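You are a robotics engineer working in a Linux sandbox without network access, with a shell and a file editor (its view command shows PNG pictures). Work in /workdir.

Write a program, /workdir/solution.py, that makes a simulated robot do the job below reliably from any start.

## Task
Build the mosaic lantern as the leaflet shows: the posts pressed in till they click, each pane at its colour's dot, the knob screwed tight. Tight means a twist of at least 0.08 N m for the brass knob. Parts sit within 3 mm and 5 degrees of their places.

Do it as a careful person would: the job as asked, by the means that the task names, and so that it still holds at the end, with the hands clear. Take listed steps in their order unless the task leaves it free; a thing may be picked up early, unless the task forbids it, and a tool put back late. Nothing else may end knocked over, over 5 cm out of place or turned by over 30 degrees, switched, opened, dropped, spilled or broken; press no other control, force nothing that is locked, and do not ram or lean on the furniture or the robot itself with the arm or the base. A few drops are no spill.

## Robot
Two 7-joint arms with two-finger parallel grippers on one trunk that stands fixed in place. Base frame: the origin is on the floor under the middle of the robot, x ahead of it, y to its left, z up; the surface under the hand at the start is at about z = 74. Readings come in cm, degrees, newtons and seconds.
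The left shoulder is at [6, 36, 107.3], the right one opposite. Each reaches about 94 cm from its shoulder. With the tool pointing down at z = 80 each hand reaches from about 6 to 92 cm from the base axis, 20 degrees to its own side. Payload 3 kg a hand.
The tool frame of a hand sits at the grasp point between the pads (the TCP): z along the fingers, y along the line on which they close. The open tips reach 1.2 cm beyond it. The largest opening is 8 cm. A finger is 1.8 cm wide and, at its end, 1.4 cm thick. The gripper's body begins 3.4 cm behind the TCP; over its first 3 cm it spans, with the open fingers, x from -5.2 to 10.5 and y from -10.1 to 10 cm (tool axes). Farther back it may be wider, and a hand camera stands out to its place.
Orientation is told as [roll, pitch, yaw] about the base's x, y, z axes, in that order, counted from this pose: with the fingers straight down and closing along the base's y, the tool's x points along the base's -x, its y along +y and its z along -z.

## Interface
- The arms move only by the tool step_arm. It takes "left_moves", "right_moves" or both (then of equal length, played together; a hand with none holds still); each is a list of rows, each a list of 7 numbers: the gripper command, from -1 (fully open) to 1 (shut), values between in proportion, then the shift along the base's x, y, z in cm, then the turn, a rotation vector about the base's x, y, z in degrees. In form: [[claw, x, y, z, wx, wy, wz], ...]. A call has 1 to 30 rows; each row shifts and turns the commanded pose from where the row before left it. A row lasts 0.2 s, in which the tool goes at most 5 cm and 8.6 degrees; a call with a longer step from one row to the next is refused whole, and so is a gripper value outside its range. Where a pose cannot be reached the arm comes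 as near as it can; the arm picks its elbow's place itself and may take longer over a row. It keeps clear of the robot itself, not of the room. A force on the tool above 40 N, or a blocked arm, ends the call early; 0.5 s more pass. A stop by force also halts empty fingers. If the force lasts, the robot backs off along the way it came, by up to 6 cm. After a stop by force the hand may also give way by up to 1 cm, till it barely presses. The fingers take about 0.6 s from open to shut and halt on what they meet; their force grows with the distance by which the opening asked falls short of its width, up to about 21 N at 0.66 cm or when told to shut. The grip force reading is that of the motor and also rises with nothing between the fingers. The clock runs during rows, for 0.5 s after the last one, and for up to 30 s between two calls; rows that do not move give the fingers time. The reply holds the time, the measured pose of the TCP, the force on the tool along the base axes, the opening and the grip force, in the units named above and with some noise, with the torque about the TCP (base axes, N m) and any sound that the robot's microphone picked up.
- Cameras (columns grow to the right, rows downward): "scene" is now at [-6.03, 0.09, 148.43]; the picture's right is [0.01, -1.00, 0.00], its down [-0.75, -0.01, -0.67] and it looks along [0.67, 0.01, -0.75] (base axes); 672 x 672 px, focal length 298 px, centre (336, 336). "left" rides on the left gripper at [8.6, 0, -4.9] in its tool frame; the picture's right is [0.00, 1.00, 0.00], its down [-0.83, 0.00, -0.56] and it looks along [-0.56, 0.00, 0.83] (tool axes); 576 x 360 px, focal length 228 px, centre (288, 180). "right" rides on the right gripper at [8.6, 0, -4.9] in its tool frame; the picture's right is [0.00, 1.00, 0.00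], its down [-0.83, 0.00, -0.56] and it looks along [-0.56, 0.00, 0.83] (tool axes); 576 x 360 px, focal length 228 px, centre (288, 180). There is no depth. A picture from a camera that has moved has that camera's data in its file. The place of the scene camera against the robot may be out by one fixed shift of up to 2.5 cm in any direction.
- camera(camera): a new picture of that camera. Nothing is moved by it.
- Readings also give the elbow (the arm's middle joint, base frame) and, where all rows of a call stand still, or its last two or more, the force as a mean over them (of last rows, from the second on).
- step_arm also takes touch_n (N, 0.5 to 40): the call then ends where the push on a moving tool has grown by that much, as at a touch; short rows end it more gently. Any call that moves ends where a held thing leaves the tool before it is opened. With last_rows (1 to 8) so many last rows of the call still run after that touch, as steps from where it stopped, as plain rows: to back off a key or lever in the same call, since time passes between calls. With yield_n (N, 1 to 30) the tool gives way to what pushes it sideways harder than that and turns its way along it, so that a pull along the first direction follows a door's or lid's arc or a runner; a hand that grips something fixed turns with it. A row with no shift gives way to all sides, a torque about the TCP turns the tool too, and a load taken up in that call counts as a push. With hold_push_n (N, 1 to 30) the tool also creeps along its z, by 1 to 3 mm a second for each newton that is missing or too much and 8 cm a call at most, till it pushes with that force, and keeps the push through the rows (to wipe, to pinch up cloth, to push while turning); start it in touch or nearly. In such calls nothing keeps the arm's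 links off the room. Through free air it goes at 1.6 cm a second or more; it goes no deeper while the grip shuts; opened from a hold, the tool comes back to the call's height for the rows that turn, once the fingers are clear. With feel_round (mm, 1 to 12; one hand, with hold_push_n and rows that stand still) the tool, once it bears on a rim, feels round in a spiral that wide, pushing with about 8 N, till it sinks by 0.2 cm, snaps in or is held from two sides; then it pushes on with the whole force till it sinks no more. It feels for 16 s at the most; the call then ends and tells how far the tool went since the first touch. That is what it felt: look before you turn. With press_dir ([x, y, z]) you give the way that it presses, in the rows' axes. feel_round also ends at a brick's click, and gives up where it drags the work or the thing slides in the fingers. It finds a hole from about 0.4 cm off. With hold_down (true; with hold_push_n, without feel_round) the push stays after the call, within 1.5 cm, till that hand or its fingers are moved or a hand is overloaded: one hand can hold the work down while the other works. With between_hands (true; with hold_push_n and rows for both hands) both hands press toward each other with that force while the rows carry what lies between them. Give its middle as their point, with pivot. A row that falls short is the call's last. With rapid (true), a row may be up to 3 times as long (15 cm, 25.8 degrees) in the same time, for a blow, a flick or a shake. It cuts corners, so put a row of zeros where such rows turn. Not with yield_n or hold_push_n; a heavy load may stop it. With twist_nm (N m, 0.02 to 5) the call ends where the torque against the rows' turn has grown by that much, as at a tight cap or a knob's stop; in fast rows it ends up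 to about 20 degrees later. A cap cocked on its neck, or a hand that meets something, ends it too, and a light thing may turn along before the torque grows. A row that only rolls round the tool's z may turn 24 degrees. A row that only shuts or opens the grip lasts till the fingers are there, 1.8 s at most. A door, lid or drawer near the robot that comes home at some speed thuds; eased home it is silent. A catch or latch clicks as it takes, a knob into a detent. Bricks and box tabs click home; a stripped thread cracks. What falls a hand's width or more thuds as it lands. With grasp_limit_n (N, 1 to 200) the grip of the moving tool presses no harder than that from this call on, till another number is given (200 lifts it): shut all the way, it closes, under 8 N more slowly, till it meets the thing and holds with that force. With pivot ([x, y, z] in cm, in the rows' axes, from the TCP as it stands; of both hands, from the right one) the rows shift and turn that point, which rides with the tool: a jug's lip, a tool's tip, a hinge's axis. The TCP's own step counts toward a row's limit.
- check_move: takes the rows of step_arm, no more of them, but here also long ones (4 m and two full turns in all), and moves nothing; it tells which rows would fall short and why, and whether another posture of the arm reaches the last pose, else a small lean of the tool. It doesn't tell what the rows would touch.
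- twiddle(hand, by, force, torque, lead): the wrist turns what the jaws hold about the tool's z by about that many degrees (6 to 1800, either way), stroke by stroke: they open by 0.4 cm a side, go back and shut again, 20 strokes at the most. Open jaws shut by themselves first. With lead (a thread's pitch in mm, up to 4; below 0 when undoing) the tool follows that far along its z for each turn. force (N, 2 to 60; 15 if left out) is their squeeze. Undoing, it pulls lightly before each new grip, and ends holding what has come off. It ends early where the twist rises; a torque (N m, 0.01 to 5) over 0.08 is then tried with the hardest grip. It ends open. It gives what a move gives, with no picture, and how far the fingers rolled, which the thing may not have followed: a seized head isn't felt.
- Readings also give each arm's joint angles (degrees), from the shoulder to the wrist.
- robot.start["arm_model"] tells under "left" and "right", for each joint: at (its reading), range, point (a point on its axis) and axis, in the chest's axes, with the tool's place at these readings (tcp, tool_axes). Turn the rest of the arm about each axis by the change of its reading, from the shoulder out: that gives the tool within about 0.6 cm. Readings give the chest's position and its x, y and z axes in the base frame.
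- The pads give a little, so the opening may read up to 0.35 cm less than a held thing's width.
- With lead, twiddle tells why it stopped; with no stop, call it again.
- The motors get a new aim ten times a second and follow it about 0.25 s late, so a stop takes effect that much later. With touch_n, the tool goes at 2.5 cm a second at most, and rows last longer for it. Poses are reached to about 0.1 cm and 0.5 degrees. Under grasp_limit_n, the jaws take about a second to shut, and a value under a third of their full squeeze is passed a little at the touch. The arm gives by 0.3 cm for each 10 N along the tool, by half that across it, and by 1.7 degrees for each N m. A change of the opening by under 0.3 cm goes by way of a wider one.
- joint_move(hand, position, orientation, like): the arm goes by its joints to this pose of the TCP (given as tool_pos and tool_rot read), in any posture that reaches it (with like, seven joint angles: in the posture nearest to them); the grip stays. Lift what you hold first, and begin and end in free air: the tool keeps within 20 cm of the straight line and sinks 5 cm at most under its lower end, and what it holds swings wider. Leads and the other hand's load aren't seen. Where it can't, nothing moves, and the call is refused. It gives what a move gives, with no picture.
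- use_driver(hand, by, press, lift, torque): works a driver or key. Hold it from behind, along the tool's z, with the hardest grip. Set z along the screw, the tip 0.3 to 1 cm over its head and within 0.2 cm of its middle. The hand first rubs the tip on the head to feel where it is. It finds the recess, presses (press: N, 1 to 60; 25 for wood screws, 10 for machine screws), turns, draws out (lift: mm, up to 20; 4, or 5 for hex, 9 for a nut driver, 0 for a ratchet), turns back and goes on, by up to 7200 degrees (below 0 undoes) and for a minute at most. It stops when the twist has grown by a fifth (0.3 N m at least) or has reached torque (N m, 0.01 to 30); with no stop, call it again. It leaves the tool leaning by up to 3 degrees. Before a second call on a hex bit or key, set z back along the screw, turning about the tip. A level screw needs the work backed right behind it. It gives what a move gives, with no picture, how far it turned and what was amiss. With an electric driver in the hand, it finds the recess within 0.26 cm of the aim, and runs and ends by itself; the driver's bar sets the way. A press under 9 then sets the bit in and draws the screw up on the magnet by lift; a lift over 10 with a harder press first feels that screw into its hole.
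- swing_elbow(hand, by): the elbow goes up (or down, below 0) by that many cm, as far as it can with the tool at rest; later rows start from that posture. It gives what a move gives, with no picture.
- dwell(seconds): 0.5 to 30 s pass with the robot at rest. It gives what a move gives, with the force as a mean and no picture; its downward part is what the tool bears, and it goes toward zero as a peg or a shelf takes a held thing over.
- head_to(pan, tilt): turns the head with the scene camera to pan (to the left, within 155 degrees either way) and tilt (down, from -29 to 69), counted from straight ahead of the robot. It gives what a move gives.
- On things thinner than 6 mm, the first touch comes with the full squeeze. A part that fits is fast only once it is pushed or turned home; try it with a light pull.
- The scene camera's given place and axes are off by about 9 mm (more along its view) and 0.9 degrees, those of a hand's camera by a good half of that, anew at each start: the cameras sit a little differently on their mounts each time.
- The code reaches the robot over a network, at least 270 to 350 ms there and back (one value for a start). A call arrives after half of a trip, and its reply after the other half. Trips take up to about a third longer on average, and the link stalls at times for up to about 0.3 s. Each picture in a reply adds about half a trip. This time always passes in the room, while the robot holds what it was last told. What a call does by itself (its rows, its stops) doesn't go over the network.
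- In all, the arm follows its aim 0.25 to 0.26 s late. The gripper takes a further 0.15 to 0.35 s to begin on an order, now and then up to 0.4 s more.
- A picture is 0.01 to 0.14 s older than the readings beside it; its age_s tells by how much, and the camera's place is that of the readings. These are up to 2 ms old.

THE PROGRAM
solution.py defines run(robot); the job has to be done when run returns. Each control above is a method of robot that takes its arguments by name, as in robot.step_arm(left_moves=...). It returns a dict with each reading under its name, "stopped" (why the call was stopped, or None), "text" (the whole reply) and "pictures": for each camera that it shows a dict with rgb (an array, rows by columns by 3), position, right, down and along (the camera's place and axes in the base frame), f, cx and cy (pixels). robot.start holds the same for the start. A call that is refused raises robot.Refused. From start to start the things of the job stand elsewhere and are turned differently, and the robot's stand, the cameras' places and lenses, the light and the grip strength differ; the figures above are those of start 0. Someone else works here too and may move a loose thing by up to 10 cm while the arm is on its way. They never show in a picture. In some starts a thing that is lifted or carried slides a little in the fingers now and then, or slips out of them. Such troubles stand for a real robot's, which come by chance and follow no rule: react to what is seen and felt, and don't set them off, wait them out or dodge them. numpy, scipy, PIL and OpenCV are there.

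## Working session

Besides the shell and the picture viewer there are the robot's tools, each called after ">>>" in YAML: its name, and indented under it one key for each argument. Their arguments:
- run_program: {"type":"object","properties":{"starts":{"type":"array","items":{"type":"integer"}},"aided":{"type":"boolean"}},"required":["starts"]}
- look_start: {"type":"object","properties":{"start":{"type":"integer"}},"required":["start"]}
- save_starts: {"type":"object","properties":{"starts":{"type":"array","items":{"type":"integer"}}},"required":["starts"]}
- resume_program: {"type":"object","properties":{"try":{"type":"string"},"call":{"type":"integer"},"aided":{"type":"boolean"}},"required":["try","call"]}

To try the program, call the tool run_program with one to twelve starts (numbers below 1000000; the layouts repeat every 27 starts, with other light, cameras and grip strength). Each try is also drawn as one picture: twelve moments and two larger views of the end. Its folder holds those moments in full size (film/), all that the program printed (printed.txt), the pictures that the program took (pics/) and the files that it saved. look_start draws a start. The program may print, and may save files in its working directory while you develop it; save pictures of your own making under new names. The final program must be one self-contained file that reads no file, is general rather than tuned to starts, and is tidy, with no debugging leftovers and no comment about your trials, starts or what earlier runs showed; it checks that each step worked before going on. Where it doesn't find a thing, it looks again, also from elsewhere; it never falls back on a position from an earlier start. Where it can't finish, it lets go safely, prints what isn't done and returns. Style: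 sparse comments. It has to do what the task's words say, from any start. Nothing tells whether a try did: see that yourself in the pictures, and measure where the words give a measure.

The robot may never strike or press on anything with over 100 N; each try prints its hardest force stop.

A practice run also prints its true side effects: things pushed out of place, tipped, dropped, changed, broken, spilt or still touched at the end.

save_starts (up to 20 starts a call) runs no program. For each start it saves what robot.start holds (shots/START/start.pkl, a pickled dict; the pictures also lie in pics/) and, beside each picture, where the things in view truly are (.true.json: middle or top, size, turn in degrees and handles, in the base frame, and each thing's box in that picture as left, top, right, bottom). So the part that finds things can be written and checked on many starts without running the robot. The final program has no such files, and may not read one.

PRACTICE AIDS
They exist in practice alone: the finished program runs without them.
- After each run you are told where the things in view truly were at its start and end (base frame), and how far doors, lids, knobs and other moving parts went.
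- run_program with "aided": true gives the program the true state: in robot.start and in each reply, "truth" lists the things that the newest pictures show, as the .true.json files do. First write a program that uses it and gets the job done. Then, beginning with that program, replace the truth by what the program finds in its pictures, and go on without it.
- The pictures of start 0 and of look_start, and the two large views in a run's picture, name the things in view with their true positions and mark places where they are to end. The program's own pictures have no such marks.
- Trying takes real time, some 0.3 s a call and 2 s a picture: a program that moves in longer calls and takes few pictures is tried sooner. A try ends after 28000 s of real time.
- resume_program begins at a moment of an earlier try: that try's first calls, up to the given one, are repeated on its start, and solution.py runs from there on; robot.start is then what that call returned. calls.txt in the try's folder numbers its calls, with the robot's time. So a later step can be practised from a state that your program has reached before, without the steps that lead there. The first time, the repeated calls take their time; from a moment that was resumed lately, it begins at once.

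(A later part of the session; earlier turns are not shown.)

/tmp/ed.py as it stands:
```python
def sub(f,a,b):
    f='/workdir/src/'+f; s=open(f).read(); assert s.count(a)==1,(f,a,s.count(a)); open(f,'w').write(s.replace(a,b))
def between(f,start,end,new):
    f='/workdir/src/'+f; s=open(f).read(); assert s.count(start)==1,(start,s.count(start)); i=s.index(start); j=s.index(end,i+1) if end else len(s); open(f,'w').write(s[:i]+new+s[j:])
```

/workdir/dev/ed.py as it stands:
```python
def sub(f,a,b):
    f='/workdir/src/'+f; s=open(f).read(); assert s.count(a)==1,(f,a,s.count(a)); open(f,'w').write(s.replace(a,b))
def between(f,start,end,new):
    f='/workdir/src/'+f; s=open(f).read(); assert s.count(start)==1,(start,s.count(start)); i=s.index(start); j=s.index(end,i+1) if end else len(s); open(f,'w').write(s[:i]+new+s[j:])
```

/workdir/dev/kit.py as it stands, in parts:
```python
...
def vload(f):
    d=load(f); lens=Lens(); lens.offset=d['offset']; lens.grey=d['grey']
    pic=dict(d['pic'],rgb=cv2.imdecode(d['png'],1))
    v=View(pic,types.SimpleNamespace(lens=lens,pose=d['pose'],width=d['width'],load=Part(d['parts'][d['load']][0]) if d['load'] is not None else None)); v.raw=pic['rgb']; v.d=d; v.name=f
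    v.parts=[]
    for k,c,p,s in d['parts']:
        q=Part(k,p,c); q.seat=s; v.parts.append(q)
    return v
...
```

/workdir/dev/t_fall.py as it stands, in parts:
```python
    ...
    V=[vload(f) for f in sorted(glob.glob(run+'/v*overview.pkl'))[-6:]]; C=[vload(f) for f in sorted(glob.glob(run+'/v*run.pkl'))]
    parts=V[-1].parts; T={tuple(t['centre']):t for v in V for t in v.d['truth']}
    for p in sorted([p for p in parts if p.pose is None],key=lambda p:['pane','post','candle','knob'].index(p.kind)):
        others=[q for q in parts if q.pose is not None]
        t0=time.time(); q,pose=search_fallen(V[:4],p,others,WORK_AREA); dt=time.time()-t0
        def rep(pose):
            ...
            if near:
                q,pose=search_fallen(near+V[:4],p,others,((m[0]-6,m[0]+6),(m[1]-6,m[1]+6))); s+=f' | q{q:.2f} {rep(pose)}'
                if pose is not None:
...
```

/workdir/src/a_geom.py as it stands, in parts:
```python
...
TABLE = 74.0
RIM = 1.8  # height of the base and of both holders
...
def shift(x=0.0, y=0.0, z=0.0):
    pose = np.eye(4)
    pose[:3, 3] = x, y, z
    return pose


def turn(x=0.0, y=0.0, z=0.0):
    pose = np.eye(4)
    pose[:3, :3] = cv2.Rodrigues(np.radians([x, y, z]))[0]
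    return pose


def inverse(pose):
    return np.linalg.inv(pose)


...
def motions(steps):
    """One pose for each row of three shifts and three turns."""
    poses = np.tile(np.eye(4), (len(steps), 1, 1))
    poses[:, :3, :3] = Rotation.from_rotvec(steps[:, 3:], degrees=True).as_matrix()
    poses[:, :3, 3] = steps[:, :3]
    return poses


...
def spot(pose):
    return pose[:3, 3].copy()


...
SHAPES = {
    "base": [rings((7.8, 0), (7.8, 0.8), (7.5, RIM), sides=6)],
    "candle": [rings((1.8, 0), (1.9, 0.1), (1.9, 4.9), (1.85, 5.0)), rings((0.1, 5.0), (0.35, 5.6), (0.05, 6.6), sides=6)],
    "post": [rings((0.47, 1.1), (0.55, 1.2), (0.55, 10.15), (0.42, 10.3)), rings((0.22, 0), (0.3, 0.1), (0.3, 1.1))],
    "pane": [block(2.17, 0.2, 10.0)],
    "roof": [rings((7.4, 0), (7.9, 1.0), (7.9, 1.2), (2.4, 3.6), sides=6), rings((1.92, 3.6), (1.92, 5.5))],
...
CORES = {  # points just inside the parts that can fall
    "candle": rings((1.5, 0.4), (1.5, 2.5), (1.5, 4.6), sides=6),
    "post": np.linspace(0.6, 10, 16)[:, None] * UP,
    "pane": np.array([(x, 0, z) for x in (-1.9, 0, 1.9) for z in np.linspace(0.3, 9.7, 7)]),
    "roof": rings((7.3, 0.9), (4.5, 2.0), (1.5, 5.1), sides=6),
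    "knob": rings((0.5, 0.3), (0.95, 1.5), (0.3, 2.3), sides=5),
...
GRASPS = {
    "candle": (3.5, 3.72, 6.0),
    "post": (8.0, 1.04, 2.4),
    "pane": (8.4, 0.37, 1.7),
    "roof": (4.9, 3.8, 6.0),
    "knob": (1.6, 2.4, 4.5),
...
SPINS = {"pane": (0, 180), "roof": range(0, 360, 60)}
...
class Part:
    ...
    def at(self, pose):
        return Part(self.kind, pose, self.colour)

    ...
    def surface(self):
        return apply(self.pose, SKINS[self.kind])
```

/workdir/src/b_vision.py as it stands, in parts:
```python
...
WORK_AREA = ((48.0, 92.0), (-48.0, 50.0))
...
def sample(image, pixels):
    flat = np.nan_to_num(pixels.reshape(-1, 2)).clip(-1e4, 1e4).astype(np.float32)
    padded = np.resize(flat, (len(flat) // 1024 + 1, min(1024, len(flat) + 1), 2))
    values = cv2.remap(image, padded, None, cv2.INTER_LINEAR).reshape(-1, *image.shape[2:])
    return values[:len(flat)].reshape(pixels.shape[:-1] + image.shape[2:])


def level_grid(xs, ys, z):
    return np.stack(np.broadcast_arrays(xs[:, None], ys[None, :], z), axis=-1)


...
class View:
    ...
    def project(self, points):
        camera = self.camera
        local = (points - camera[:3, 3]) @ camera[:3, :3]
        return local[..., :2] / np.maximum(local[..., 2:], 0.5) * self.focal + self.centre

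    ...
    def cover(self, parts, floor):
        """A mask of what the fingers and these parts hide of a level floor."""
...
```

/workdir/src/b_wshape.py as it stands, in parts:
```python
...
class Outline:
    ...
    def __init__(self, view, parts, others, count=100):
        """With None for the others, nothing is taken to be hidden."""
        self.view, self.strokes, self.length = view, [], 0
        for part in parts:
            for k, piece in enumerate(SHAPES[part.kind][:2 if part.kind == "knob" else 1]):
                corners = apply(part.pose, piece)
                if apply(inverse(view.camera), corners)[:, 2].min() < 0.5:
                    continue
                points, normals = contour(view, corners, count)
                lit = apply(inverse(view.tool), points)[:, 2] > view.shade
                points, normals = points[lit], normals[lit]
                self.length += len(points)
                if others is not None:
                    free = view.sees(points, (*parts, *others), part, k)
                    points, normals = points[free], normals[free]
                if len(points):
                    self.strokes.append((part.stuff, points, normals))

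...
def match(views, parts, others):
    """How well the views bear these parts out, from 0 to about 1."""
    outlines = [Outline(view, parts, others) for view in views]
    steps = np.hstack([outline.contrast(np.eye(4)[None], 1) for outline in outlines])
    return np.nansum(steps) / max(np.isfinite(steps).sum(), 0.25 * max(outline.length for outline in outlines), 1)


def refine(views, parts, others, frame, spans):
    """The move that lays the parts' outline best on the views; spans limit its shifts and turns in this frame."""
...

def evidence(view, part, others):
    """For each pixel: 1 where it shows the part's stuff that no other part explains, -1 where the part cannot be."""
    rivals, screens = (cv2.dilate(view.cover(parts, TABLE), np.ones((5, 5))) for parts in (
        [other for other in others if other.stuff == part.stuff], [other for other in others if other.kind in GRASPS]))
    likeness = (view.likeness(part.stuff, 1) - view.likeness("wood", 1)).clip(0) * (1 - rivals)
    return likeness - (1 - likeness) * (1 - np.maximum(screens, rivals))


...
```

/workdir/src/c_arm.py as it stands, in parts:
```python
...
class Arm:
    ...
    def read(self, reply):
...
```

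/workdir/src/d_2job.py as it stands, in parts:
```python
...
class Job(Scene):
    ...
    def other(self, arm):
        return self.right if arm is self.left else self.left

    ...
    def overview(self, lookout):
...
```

View /tmp/a.png

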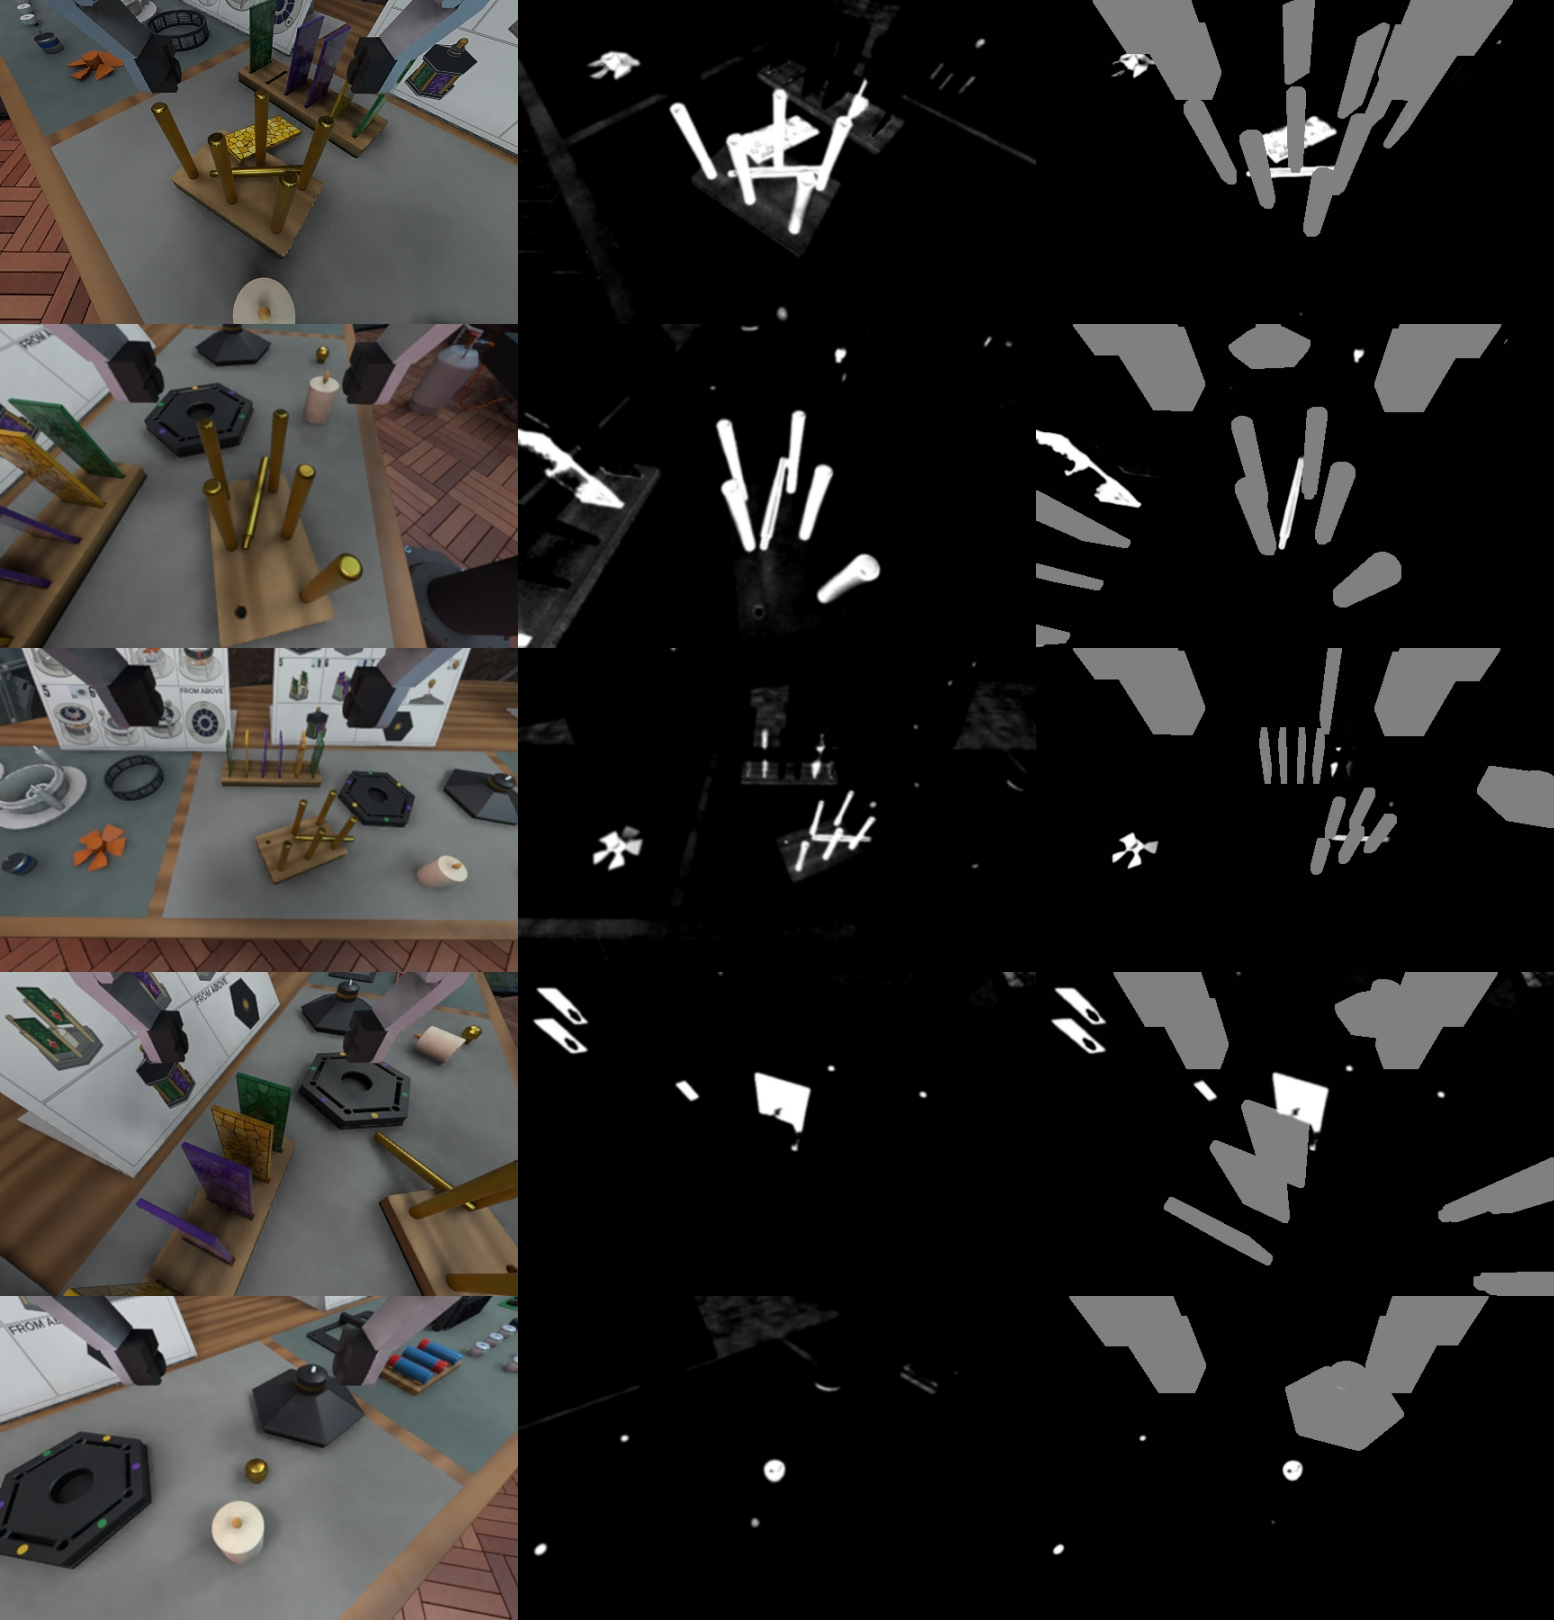

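```bash
cd /workdir && cp -r src /tmp/src_023 && python - <<'E'
exec(open('/workdir/dev/ed.py').read())
between('b_wshape.py','def evidence(',None,'''# ---------------------------------------------------------------- fallen parts, found where all views agree

def evidence(view, part, others):
    """For each pixel: 1 where it shows the part's stuff that no other part explains, below 0 where the part cannot be.

    The first layer holds for points above the holders' tops, the second for points that these can hide."""
    rivals, tall, low = (cv2.dilate(view.cover(parts, TABLE), np.ones((5, 5))) for parts in (
        [other for other in others if other.stuff == part.stuff], [other for other in others if other.kind in GRASPS], others))
    likeness = (view.likeness(part.stuff, 1) - view.likeness("wood", 1)).clip(0) * (1 - rivals)
    return np.dstack([likeness - 0.7 * (1 - likeness) * (1 - np.maximum(screens, rivals)) for screens in (tall, low)])


def likely_poses(views, part, others):
    """Poses of the part's middle that put its inside on the evidence of all views, best first."""
    maps, random = [evidence(view, part, others) for view in views], np.random.default_rng(len(views))
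    core = CORES[part.kind] - part.at(np.eye(4)).middle

    def support(points):
        votes = sum(sample(image, view.project(points)) for view, image in zip(views, maps)) / len(views)
        return np.where(points[..., 2] > TABLE + RIM, votes[..., 0], votes[..., 1]) - 2 * (TABLE + 0.1 - points[..., 2]).clip(0)

    def merit(poses):
        return support(core @ poses[..., :3, :3].swapaxes(-1, -2) + poses[..., None, :3, 3]).mean(axis=-1)

    places = np.concatenate([level_grid(*(np.arange(*span, 0.5) for span in WORK_AREA), TABLE + z).reshape(-1, 3)
                             for z in np.arange(0.3, 18, 0.7)])
    weights = support(places).clip(0) ** 3 + 1e-12
    a, b, c = random.choice(places, (3, 40000), p=weights / weights.sum()) + random.normal(0, 0.15, (3, 40000, 3))
    near = np.flatnonzero(np.linalg.norm(a - b, axis=1) < 10)[:5000]
    axes = np.linalg.qr(np.stack([b - a, c - a, np.cross(b - a, c - a)], axis=-1)[near])[0][..., [1, 2, 0]]
    poses = np.tile(np.eye(4), (len(near), 1, 1))
    poses[:, :3, :3], poses[:, :3, 3] = axes * np.linalg.det(axes)[:, None, None], (a + b)[near] / 2
    poses = poses[np.argsort(-merit(poses))[:80]]
    for scale in np.geomspace(1, 0.1, 24):
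        steps = random.normal(size=(len(poses), 24, 6)) * scale * (0.5, 0.5, 1.5, 9, 9, 25)
        steps[:, 0] = 0
        trials = poses[:, None] @ motions(steps.reshape(-1, 6)).reshape(len(poses), -1, 4, 4)
        poses = trials[np.arange(len(poses)), merit(trials).argmax(axis=1)]
    return poses[np.argsort(-merit(poses))]


def search_fallen(views, part, others):
    """How a part lies or leans anywhere in the work area: (match, pose)."""
    middle = shift(*part.at(np.eye(4)).middle)
    flips = [turn(x=angle) for angle in ((0, 90, 180, 270) if part.kind == "knob" else (0, 180))]
    spans = (0.5, 0.5, 1.2, *(2 * [30 if part.kind == "knob" else 6]), 10 * (part.kind in SPINS))
    tried, best = [], (0, None)
    for pose in likely_poses(views, part, others):
        if len(tried) < 3 and all(np.linalg.norm(spot(pose - p)) > 1.5 or abs(pose[:3, 2] @ p[:3, 2]) < 0.95 for p in tried):
            tried.append(pose)
            for trial in (part.at(pose @ flip @ inverse(middle)) for flip in flips):
                for _ in range(2 * (trial.pose[2, 2] > (0 if part.kind == "pane" else -0.8))):
                    trial.pose = refine(views, [trial], others, trial.pose @ middle, spans) @ trial.pose
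                    sunk = max(0, TABLE - 0.2 - trial.surface()[:, 2].min())
                    best = max(best, (match(views, [trial], others) - 0.3 * sunk, trial.pose), key=lambda item: item[0])
    return best
''')
sub('b_wshape.py','''            for k, piece in enumerate(SHAPES[part.kind][:2 if part.kind == "knob" else 1]):''','''            for k, piece in enumerate(SHAPES[part.kind][:1 if part.upright and part.kind != "knob" else 2]):''')
sub('b_wshape.py','''self.strokes.append((part.stuff, points, normals))''','''self.strokes.append(("yellow" if k and part.kind == "candle" else part.stuff, points, normals))''')
s=open('dev/t_fall.py').read()
s=s.replace("search_fallen(V[:4],p,others,WORK_AREA)","search_fallen(V0[:4] if p.kind=='post' else V[:4],p,others if p.kind!='post' else [q for q in V0[0].parts if q.pose is not None])").replace("search_fallen(near+V[:4],p,others,((m[0]-6,m[0]+6),(m[1]-6,m[1]+6)))","search_fallen(near+V[:2],p,others)")
s=s.replace("    parts=V[-1].parts;","    V0=[vload(f) for f in sorted(glob.glob(run+'/v*overview.pkl'))[2:8]]; parts=V[-1].parts;")
open('dev/t_fall.py','w').write(s)
E
python dev/t_fall.py
```

```text
24 purple pane  q0.70 err [ 0. -0. -0.] tilt 5/3 1.2s | q0.79 err [-0.  -0.1 -0.1] tilt 3/3
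24 yellow pane  q0.10 err [-3.8  1.   2.5] tilt 22/76 1.2s | q0.71 err [ 0.  -0.  -0.2] tilt 76/76
24 post         q0.62 err [-0.1 -0.   0.1] tilt 93/90 1.1s | q0.66 err [-0.1 -0.  -0. ] tilt 91/90
24 candle       q0.81 err [0. 0. 0.] tilt 1/0 1.2s | q0.80 err [ 0.  0. -0.] tilt 0/0
25 green pane   q0.10 err [ 2.   2.7 -1.6] tilt 1/0 1.2s | q0.31 err [0.6 1.9 0. ] tilt 38/0
25 post         q0.66 err [0.  0.1 0. ] tilt 104/104 1.0s | q0.77 err [0. 0. 0.] tilt 104/104
25 candle       q0.81 err [-0.  0. -0.] tilt 91/90 1.7s | q0.81 err [ 0. -0. -0.] tilt 90/90
25 knob         q0.73 err [ 0.  0. -0.] tilt 3/0 2.5s | q0.71 err [0. 0. 0.] tilt 13/0
26 green pane   q0.57 err [ 0.5  0.5 -0.3] tilt 11/0 1.3s | q0.62 err [ 0.   0.  -0.1] tilt 1/0
26 post         q0.71 err [ 0.4  0.3 -0.8] tilt 76/90 1.9s | q0.74 err [-0.   0.1 -0. ] tilt 91/90
26 candle       q0.86 err [0.  0.1 0.1] tilt 1/0 1.0s | q0.84 err [ 0. -0. -0.] tilt 0/0
26 knob         q0.56 err [22.6 37.4  2.1] tilt 13/0 2.5s | q0.37 err [22.5 37.3  2.2] tilt 145/0
27 purple pane  q0.74 err [0.1 0.1 0.1] tilt 21/20 1.7s | q0.76 err [ 0.  0. -0.] tilt 20/20
27 yellow pane  q0.55 err [-1.2 -0.5  0.4] tilt 84/104 1.6s | q0.56 err [ 0.1 -0.  -0. ] tilt 75/104
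27 post         q0.82 err [ 0.  0. -0.] tilt 0/0 0.5s | q0.82 err [ 0.   0.1 -0.1] tilt 1/0
27 candle       q0.78 err [0.  0.1 0.1] tilt 5/0 1.0s | q0.81 err [0. 0. 0.] tilt 0/0
28 yellow pane  q0.39 err [-1.  -0.1 -0.1] tilt 12/2 1.1s | q0.23 err [ 1.2  1.  -0.2] tilt 36/2
28 purple pane  q0.63 err [ 0.3 -0.1 -0.1] tilt 3/2 1.5s | q0.76 err [ 0.1 -0.  -0. ] tilt 3/2
28 post         q0.49 err [-8.7 16.  10.6] tilt 131/0 1.7s
28 candle       q0.76 err [-0.  -0.1  0. ] tilt 1/0 0.5s | q0.80 err [ 0.1 -0.   0.1] tilt 0/0
29 yellow pane  q0.65 err [-0.2  0.   0.1] tilt 2/2 1.6s | q0.67 err [-0.  0. -0.] tilt 3/2
29 green pane   q0.60 err [-0.   0.1  0.1] tilt 6/2 1.0s | q0.78 err [ 0. -0. -0.] tilt 2/2
29 post         q0.63 err [-0.1  0.  -0. ] tilt 0/0 0.5s | q0.75 err [ 0.   0.1 -0. ] tilt 0/0
29 candle       q0.84 err [-0.   0.   0.1] tilt 0/0 1.1s | q0.84 err [-0. -0.  0.] tilt 0/0
30 green pane   q0.73 err [ 0.1 -0.2 -0.2] tilt 2/2 1.4s | q0.71 err [ 0.1  0.  -0.1] tilt 3/2
30 yellow pane  q0.66 err [ 0.1 -0.1 -0.1] tilt 2/2 1.2s | q0.70 err [ 0.   0.  -0.1] tilt 3/2
30 post         q0.74 err [ 0.1 -0.1  0. ] tilt 90/90 1.1s | q0.83 err [ 0.1 -0.1  0. ] tilt 90/90
30 candle       q0.74 err [ 0.  -0.1  0. ] tilt 0/0 1.2s | q0.83 err [ 0.1 -0.   0. ] tilt 1/0
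31 purple pane  q0.36 err [-0.7 -0.7  0. ] tilt 10/2 1.6s | q0.72 err [ 0.1 -0.  -0.1] tilt 2/2
31 yellow pane  q0.62 err [-0.  -0.1  0.1] tilt 2/2 1.3s | q0.27 err [-0.1 -0.  -0. ] tilt 21/2
31 post         q0.36 err [ 0.  21.2 -3.6] tilt 105/0 1.6s
31 candle       q0.83 err [0.1 0.1 0. ] tilt 1/0 1.4s | q0.82 err [ 0.1  0.  -0. ] tilt 0/0
32 green pane   q0.68 err [ 0.1 -0.2 -0.2] tilt 2/2 1.5s | q0.71 err [ 0.  -0.  -0.1] tilt 2/2
32 purple pane  q0.57 err [ 0.2 -0.1 -0. ] tilt 3/2 1.4s | q0.71 err [ 0.  -0.1 -0.1] tilt 2/2
32 post         q0.76 err [ 0.  -0.1 -0. ] tilt 1/0 0.5s | q0.82 err [-0.  -0.1 -0.1] tilt 1/0
32 candle       q0.86 err [-0.  0.  0.] tilt 1/0 1.1s | q0.85 err [-0. -0.  0.] tilt 0/0
33 purple pane  q0.70 err [ 0.2 -0.2 -0.3] tilt 4/3 1.2s | q0.34 err [ 0.   0.1 -0.1] tilt 16/3
33 green pane   q0.53 err [ 0.4 -0.1 -0.1] tilt 4/4 1.5s | q0.32 err [-0.8  1.1 -0. ] tilt 6/4
33 post         q0.78 err [ 0.1 -0.1 -0.1] tilt 0/0 0.5s | q0.75 err [ 0.  -0.  -0.1] tilt 0/0
33 candle       q0.83 err [ 0.  -0.  -0.1] tilt 0/0 1.0s | q0.82 err [-0.  0. -0.] tilt 0/0
```

```bash
cd /workdir; ls; wc -l src/*; cat build.sh; cat src/a_geom.py
```

```text
__pycache__
build.sh
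dev
lay.py
pics
runs
shots
solution.py
src
start0
  200 src/a_geom.py
  211 src/b_vision.py
  206 src/b_wshape.py
  138 src/c_arm.py
  140 src/d_1scene.py
  431 src/d_2job.py
   63 src/z_debug.py
 1389 total
#!/bin/bash
# usage: build.sh [final|debug]
cd /workdir
cat src/a_geom.py src/b_*.py src/c_arm.py src/d_*.py > solution.py
[ "$1" != final ] && cat src/z_debug.py >> solution.py
[ -n "$2" ] && cat "$2" >> solution.py
python -m py_compile solution.py && wc -l solution.py
"""Builds the mosaic lantern: candle, six posts, six panes, roof, knob. Units: cm, degrees, newtons."""
import copy
import itertools

import cv2
import numpy as np
from scipy.optimize import least_squares
from scipy.spatial import ConvexHull
from scipy.spatial.transform import Rotation

TABLE = 74.0
RIM = 1.8  # height of the base and of both holders
TRAVEL = TABLE + 23.5  # a carried part clears everything with the TCP at this height
PANE_ORDER = ("yellow", "green", "purple")
UP = np.array([0.0, 0.0, 1.0])
FINGERS_DOWN = np.diag([-1.0, 1.0, -1.0, 1.0])


class Trouble(Exception):
    """A step could not be finished."""


class Dropped(Trouble):
    """A part has slipped out of the fingers."""


# ---------------------------------------------------------------- geometry (poses are 4x4 matrices)

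def shift(x=0.0, y=0.0, z=0.0):
    pose = np.eye(4)
    pose[:3, 3] = x, y, z
    return pose


def turn(x=0.0, y=0.0, z=0.0):
    pose = np.eye(4)
    pose[:3, :3] = cv2.Rodrigues(np.radians([x, y, z]))[0]
    return pose


def inverse(pose):
    return np.linalg.inv(pose)


def apply(pose, points):
    return np.asarray(points, float) @ pose[:3, :3].T + pose[:3, 3]


def motions(steps):
    """One pose for each row of three shifts and three turns."""
    poses = np.tile(np.eye(4), (len(steps), 1, 1))
    poses[:, :3, :3] = Rotation.from_rotvec(steps[:, 3:], degrees=True).as_matrix()
    poses[:, :3, 3] = steps[:, :3]
    return poses


def turn_between(start, end):
    return Rotation.from_matrix(end[:3, :3] @ start[:3, :3].T).as_rotvec(degrees=True)


def heading(vector):
    return np.degrees(np.arctan2(vector[1], vector[0]))


def direction(yaw):
    return np.array([np.cos(np.radians(yaw)), np.sin(np.radians(yaw)), 0.0])


def spot(pose):
    return pose[:3, 3].copy()


def gap(a, b):
    return float(np.hypot(a[0] - b[0], a[1] - b[1]))


def unit(vector):
    return vector / max(np.linalg.norm(vector), 1e-9)


def tool_at(position, yaw, tilt=0.0):
    """The tool pointing down, leaning by tilt toward the side its camera looks to."""
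    return shift(*position) @ turn(z=yaw) @ turn(y=-tilt) @ FINGERS_DOWN


def at_height(pose, z):
    return shift(z=z - pose[2, 3]) @ pose


def rings(*profile, sides=24):
    angles = np.radians(30 + np.arange(sides) * 360 / sides)
    return np.array([[r * np.cos(a), r * np.sin(a), z] for r, z in profile for a in angles])


def box_corners(box):
    return np.array(list(itertools.product(*np.transpose(box))), float)


def block(x, y, height):
    return box_corners([(-x, -y, 0), (x, y, height)])


def faces(piece):
    return np.unique(ConvexHull(piece).equations.round(4), axis=0)


def skin(pieces, spacing=0.6):
    """Points spread over the surface of convex pieces."""
    points = []
    for piece in pieces:
        for corners in piece[ConvexHull(piece).simplices]:
            n = int(np.ptp(corners, axis=0).max() / spacing) + 2
            weights = np.array([(i, j, n - i - j) for i in range(n + 1) for j in range(n + 1 - i)]) / n
            points.append(weights @ corners)
    points = np.concatenate(points)
    return points[np.unique(np.round(points / spacing), axis=0, return_index=True)[1]]


# ---------------------------------------------------------------- the kit

# Convex pieces of each part, standing on its origin.
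SHAPES = {
    "base": [rings((7.8, 0), (7.8, 0.8), (7.5, RIM), sides=6)],
    "candle": [rings((1.8, 0), (1.9, 0.1), (1.9, 4.9), (1.85, 5.0)), rings((0.1, 5.0), (0.35, 5.6), (0.05, 6.6), sides=6)],
    "post": [rings((0.47, 1.1), (0.55, 1.2), (0.55, 10.15), (0.42, 10.3)), rings((0.22, 0), (0.3, 0.1), (0.3, 1.1))],
    "pane": [block(2.17, 0.2, 10.0)],
    "roof": [rings((7.4, 0), (7.9, 1.0), (7.9, 1.2), (2.4, 3.6), sides=6), rings((1.92, 3.6), (1.92, 5.5))],
    "knob": [rings((0.8, 0.55), (1.22, 1.1), (1.25, 1.9), (0.8, 2.5), (0.05, 2.7)), rings((0.82, 0), (0.8, 0.55))],
    "holder": [block(6.8, 4.2, RIM)],
    "rack": [block(3.3, 10.8, RIM)],
}
SKINS = {kind: skin(pieces) for kind, pieces in SHAPES.items()}
FACES = {kind: [faces(piece) for piece in pieces] for kind, pieces in SHAPES.items()}
CORES = {  # points just inside the parts that can fall
    "candle": rings((1.5, 0.4), (1.5, 2.5), (1.5, 4.6), sides=6),
    "post": np.linspace(0.6, 10, 16)[:, None] * UP,
    "pane": np.array([(x, 0, z) for x in (-1.9, 0, 1.9) for z in np.linspace(0.3, 9.7, 7)]),
    "roof": rings((7.3, 0.9), (4.5, 2.0), (1.5, 5.1), sides=6),
    "knob": rings((0.5, 0.3), (0.95, 1.5), (0.3, 2.3), sides=5),
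}
STUFFS = {"base": "iron", "roof": "iron", "post": "yellow", "knob": "yellow", "candle": "wax", "pane": "glass",
          "holder": "wood", "rack": "wood"}

# Height of the grasp on the part, width between the pads there, opening for the approach.
GRASPS = {
    "candle": (3.5, 3.72, 6.0),
    "post": (8.0, 1.04, 2.4),
    "pane": (8.4, 0.37, 1.7),
    "roof": (4.9, 3.8, 6.0),
    "knob": (1.6, 2.4, 4.5),
}
SPINS = {"pane": (0, 180), "roof": range(0, 360, 60)}
ANY_SPIN = range(0, 360, 15)

# Places in the base's frame, whose x axis runs through a dot.
DOTS = np.array([6.045 * direction(60 * k) + (RIM + 0.01) * UP for k in range(6)])
DOT_RADIUS = 0.38
RECESS = shift(z=0.6)
HOLES = [turn(z=30 + 60 * k) @ shift(6.0, 0, 0.7) for k in range(6)]
SLOTS = [turn(z=60 * k) @ shift(5.2, 0, 0.6) @ turn(z=90) for k in range(6)]
EAVES = shift(z=10.15)

# Places of the knob in the roof's frame: where it first bears, and screwed down.
STUD, CAP = shift(z=6.25), shift(z=5.7)

# Places in the holders' frames.
HOLDER_HOLES = [shift(x, y, 0.7) for x in (-5, 0, 5) for y in (-2.5, 2.5)]
RACK_SLOTS = [shift(0, 3.6 * k - 9, 0.4) for k in range(6)]


class Part:
    def __init__(self, kind, pose=None, colour=None):
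        self.kind, self.pose, self.colour = kind, pose, colour
        self.carrier = None  # the holder or the base, while it sits in one

    def __str__(self):
        return f"{self.colour} {self.kind}" if self.colour else self.kind

    @property
    def stuff(self):
        return self.colour or STUFFS[self.kind]

    def at(self, pose):
        return Part(self.kind, pose, self.colour)

    @property
    def position(self):
        return spot(self.pose)

    @property
    def middle(self):
        return apply(self.pose, UP * SHAPES[self.kind][0][:, 2].max() / 2)

    @property
    def upright(self):
        return self.pose[2, 2] > 0.9

    def surface(self):
        return apply(self.pose, SKINS[self.kind])
```

```bash
cd /workdir; cat src/b_vision.py
```

```text
# ---------------------------------------------------------------- pictures

CAMERA_PLACE = np.array([8.6, 0.0, -4.9])
WORK_AREA = ((48.0, 92.0), (-48.0, 50.0))
TINTS = {"yellow": (0.5, 0.5, -1.0), "green": (-1.0, 1.0, 0.0), "purple": (0.0, -1.0, 1.0)}


def ramp(values, start, end):
    return np.clip((values - start) / (end - start), 0, 1)


def sample(image, pixels):
    flat = np.nan_to_num(pixels.reshape(-1, 2)).clip(-1e4, 1e4).astype(np.float32)
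    padded = np.resize(flat, (len(flat) // 1024 + 1, min(1024, len(flat) + 1), 2))
    values = cv2.remap(image, padded, None, cv2.INTER_LINEAR).reshape(-1, *image.shape[2:])
    return values[:len(flat)].reshape(pixels.shape[:-1] + image.shape[2:])


def level_grid(xs, ys, z):
    return np.stack(np.broadcast_arrays(xs[:, None], ys[None, :], z), axis=-1)


def sort_colours(rgb):
    red, green, blue = np.log(rgb + 0.05).transpose(2, 0, 1)
    reddish, warm, light = red - green, green - blue, rgb[..., 1]
    faint = cv2.medianBlur(warm, 5)
    maps = {
        "yellow": ramp(warm, 0.3, 0.8) * ramp(reddish, -0.15, 0.05),
        "green": ramp(reddish, -0.12, -0.32) * ramp(warm, -0.1, 0.08),
        "purple": ramp(warm, -0.18, -0.5) * ramp(reddish, -0.1, 0.1),
        "wood": ramp(np.minimum(reddish, warm), 0.08, 0.2) * ramp(warm, 0.75, 0.5),
        "wax": ramp(faint, 0.02, 0.05) * ramp(faint, 0.22, 0.14) * ramp(reddish, -0.08, -0.02) * ramp(light, 0.35, 0.55),
        "iron": np.maximum(ramp(light, 0.75, 0.45), ramp(faint, -0.015, -0.05) * ramp(light, 1.1, 0.8))
        * ramp(np.hypot(reddish, warm), 0.35, 0.2),
    }
    return dict(maps, glass=np.maximum.reduce([maps[colour] for colour in TINTS]))


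def pierced(planes, pose, eye, points, reach):
    """Which rays from the eye meet a convex piece within reach times the way to their point."""
    eye, points = apply(inverse(pose), eye), apply(inverse(pose), points)
    slopes = (points - eye) @ planes[:, :3].T
    crossings = (0.05 - planes[:, :3] @ eye - planes[:, 3]) / np.where(np.abs(slopes) < 1e-9, 1e-9, slopes)
    first = np.where(slopes < 0, crossings, 0).max(axis=1)
    return first < np.where(slopes >= 0, crossings, reach).min(axis=1).clip(None, reach)


class Lens:
    """What is learnt about one camera: how it sits on its mount and how it shows the grey mat."""

    def __init__(self):
        self.offset = np.eye(4)
        self.grey = None


class View:
    def __init__(self, picture, arm):
        self.lens, self.tool, self.opening = arm.lens, arm.pose.copy(), arm.width
        self.mount = shift(*apply(arm.pose, CAMERA_PLACE))
        axes = np.transpose([picture["right"], picture["down"], picture["along"]])
        self.mount[:3, :3] = Rotation.from_matrix(axes).as_matrix()
        self.focal, self.centre = picture["f"], np.array([picture["cx"], picture["cy"]]) - 0.5
        self.rgb = cv2.GaussianBlur(picture["rgb"].astype(np.float32), (0, 0), 0.6)
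        self.size = np.array(self.rgb.shape[1::-1])
        if self.lens.grey is None:
            self.lens.grey = self.mat_colour()
        self.rgb /= self.lens.grey
        self.maps = {}
        self.shade = 1.2 if arm.load and arm.load.kind != "knob" else -np.inf  # a load shows well only past the fingertips
        self.fingers = [faces(box_corners(box)) for box in hand_boxes(arm.width)[:4]]

    def mat_colour(self):
        colours = sample(self.rgb, self.project(level_grid(np.arange(54.0, 86), np.arange(-22.0, 22), TABLE)))
        colours = colours[np.ptp(colours, axis=-1) < 0.2 * colours.max(axis=-1)]
        return np.median(colours[colours.mean(axis=1) > 0.7 * np.percentile(colours, 80)], axis=0)

    @property
    def camera(self):
        return self.mount @ self.lens.offset

    def project(self, points):
        camera = self.camera
        local = (points - camera[:3, 3]) @ camera[:3, :3]
        return local[..., :2] / np.maximum(local[..., 2:], 0.5) * self.focal + self.centre

    def shows(self, pixels, border=2):
        return ((pixels > border) & (pixels < self.size - 1 - border)).all(axis=-1)

    def sees(self, points, parts, owner=None, piece=None):
        """Which points (of a piece of the owner) are neither hidden nor seen against the owner's stuff."""
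        eye, free = spot(self.camera), self.shows(self.project(points), 4)
        for planes in self.fingers:
            free &= ~pierced(planes, self.tool, eye, points, 1)
        for part in parts:
            for k, planes in enumerate(FACES[part.kind]):
                if part is not owner or k != piece:
                    free &= ~pierced(planes, part.pose, eye, points, 9 if owner and part.stuff == owner.stuff else 0.99)
        return free

    def imagined(self, tool):
        """The geometry of a view from another pose of the same hand."""
        view = copy.copy(self)
        view.tool, view.mount = tool, tool @ inverse(self.tool) @ self.mount
        return view

    def tint(self, colour):
        return self.rgb @ np.float32(TINTS[colour])

    def likeness(self, stuff, blur):
        """How much each pixel looks like this stuff, from 0 to 1."""
        if not self.maps:
            self.maps = {(name, 0): image for name, image in sort_colours(self.rgb).items()}
        if (stuff, blur) not in self.maps:
            self.maps[stuff, blur] = cv2.GaussianBlur(self.maps[stuff, 0], (0, 0), blur)
        return self.maps[stuff, blur]

    def cover(self, parts, floor):
        """A mask of what the fingers and these parts hide of a level floor."""
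        pieces = [apply(part.pose, piece).clip((-np.inf, -np.inf, floor), None)
                  for part in parts for piece in SHAPES[part.kind]]
        pieces += [apply(self.tool, box_corners(box)) for box in hand_boxes(self.opening)[:4]]
        mask = np.zeros(self.rgb.shape[:2], np.float32)
        for piece in pieces:
            if apply(inverse(self.camera), piece)[:, 2].min() > 0.5:
                cv2.fillConvexPoly(mask, cv2.convexHull(self.project(piece).round().astype(np.int32)), 1.0)
        return mask


# ---------------------------------------------------------------- the base, found by its six dots

def dot_maps(views, xs, ys):
    """For each colour, how much each place at the height of the dots looks like a dot."""
    step = xs[1] - xs[0]
    offsets = np.arange(-round(1 / step), round(1 / step) + 1) * step
    radius = np.hypot(offsets[:, None], offsets)
    disc, ring = radius < 0.28, np.abs(radius - 0.8) < 0.15
    grid = level_grid(xs, ys, TABLE + RIM)
    maps = {colour: np.zeros(grid.shape[:2], np.float32) for colour in TINTS}
    for view in views:
        flat = sample(view.rgb, view.project(grid))
        around = cv2.filter2D(np.ptp(flat, axis=2), -1, ring / ring.sum())
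        for colour, weights in TINTS.items():
            inside = cv2.filter2D(flat @ np.float32(weights), -1, disc / disc.sum())
            maps[colour] = np.maximum(maps[colour], ramp(inside - 1.3 * around, 0.02, 0.2))
    return maps


def search_base(views, area, colours=None, yaws=range(0, 60, 3)):
    """The pose at which the dots show best, and the colour of each dot."""
    step, margin = 0.15, 42
    xs, ys = (np.arange(low - margin * step, high + margin * step, step) for low, high in area)
    maps = {colour: cv2.GaussianBlur(m, (0, 0), 1.0) for colour, m in dot_maps(views, xs, ys).items()}
    patterns = [colours] if colours else [list(order) * 2 for order in itertools.permutations(TINTS)]
    best = (-1, None, None)
    for yaw, pattern in itertools.product(yaws, patterns):
        places = margin + np.round(apply(turn(z=yaw), DOTS)[:, :2] / step).astype(int)
        votes = sum(maps[colour][i:i + len(xs) - 2 * margin, j:j + len(ys) - 2 * margin]
                    for colour, (i, j) in zip(pattern, places))
        i, j = np.unravel_index(votes.argmax(), votes.shape)
        if votes[i, j] > best[0]:
            best = (votes[i, j], shift(xs[margin + i], ys[margin + j], TABLE) @ turn(z=yaw), pattern)
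    return best[1:]


def sight_dots(view, pose, colours, others=()):
    """(number, pixel) of each dot that shows whole and round near where the pose has it."""
    offsets = np.arange(-15, 16) * 0.05
    grid = level_grid(offsets, offsets, 0.0)
    radius = np.linalg.norm(grid, axis=-1)
    hidden, found = view.cover(others, TABLE + RIM), []
    for k, centre in enumerate(apply(pose, DOTS)):
        tint = view.tint(colours[k])
        for _ in range(5):
            pixels = view.project(centre + grid)
            patch = sample(tint, pixels) * (1 - sample(hidden, pixels))
            peak = max(np.percentile(patch[radius < 0.4], 85), 1e-3)
            weights = ramp(patch / peak, 0.35, 0.75) * (radius < 0.58)
            centre = centre + np.tensordot(weights, grid) / max(weights.sum(), 1e-6)
        near = pixels[radius < 0.42]
        fill = weights.sum() * 0.05 ** 2 / (np.pi * DOT_RADIUS ** 2)
        alone = np.percentile(patch[np.abs(radius - 0.65) < 0.06], 75) < 0.4 * peak
        if peak > 0.08 and 0.7 < fill < 1.35 and alone and view.shows(near).all() and not sample(hidden, near).any():
            found.append((k, view.project(centre)))
    return found


def dot_errors(sightings, pose):
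    dots = apply(pose, DOTS)
    return np.concatenate([view.project(dots[k]) - pixel for view, seen in sightings for k, pixel in seen])


def slid(pose, by):
    return shift(by[0], by[1]) @ pose @ turn(z=by[2])


def fit_base(sightings, pose):
    """The pose that explains the sighted dots, and the typical error left in pixels."""
    result = least_squares(lambda by: dot_errors(sightings, slid(pose, by)), np.zeros(3), loss="cauchy", f_scale=0.4)
    return slid(pose, result.x), np.percentile(np.abs(result.fun), 75)


def fit_lenses(lenses, sightings, pose):
    """Finds the cameras' true seats on their mounts from views of a base that stood still."""
    def errors(values):
        for lens, seat in zip(lenses, motions(values[3:].reshape(-1, 6))):
            lens.offset = seat
        return np.r_[values[3:] * 0.2, dot_errors(sightings, slid(pose, values))]

    result = least_squares(errors, np.zeros(3 + 6 * len(lenses)), loss="soft_l1", f_scale=0.25)
    return slid(pose, result.x), np.percentile(np.abs(errors(result.x)[6 * len(lenses):]), 85)
```

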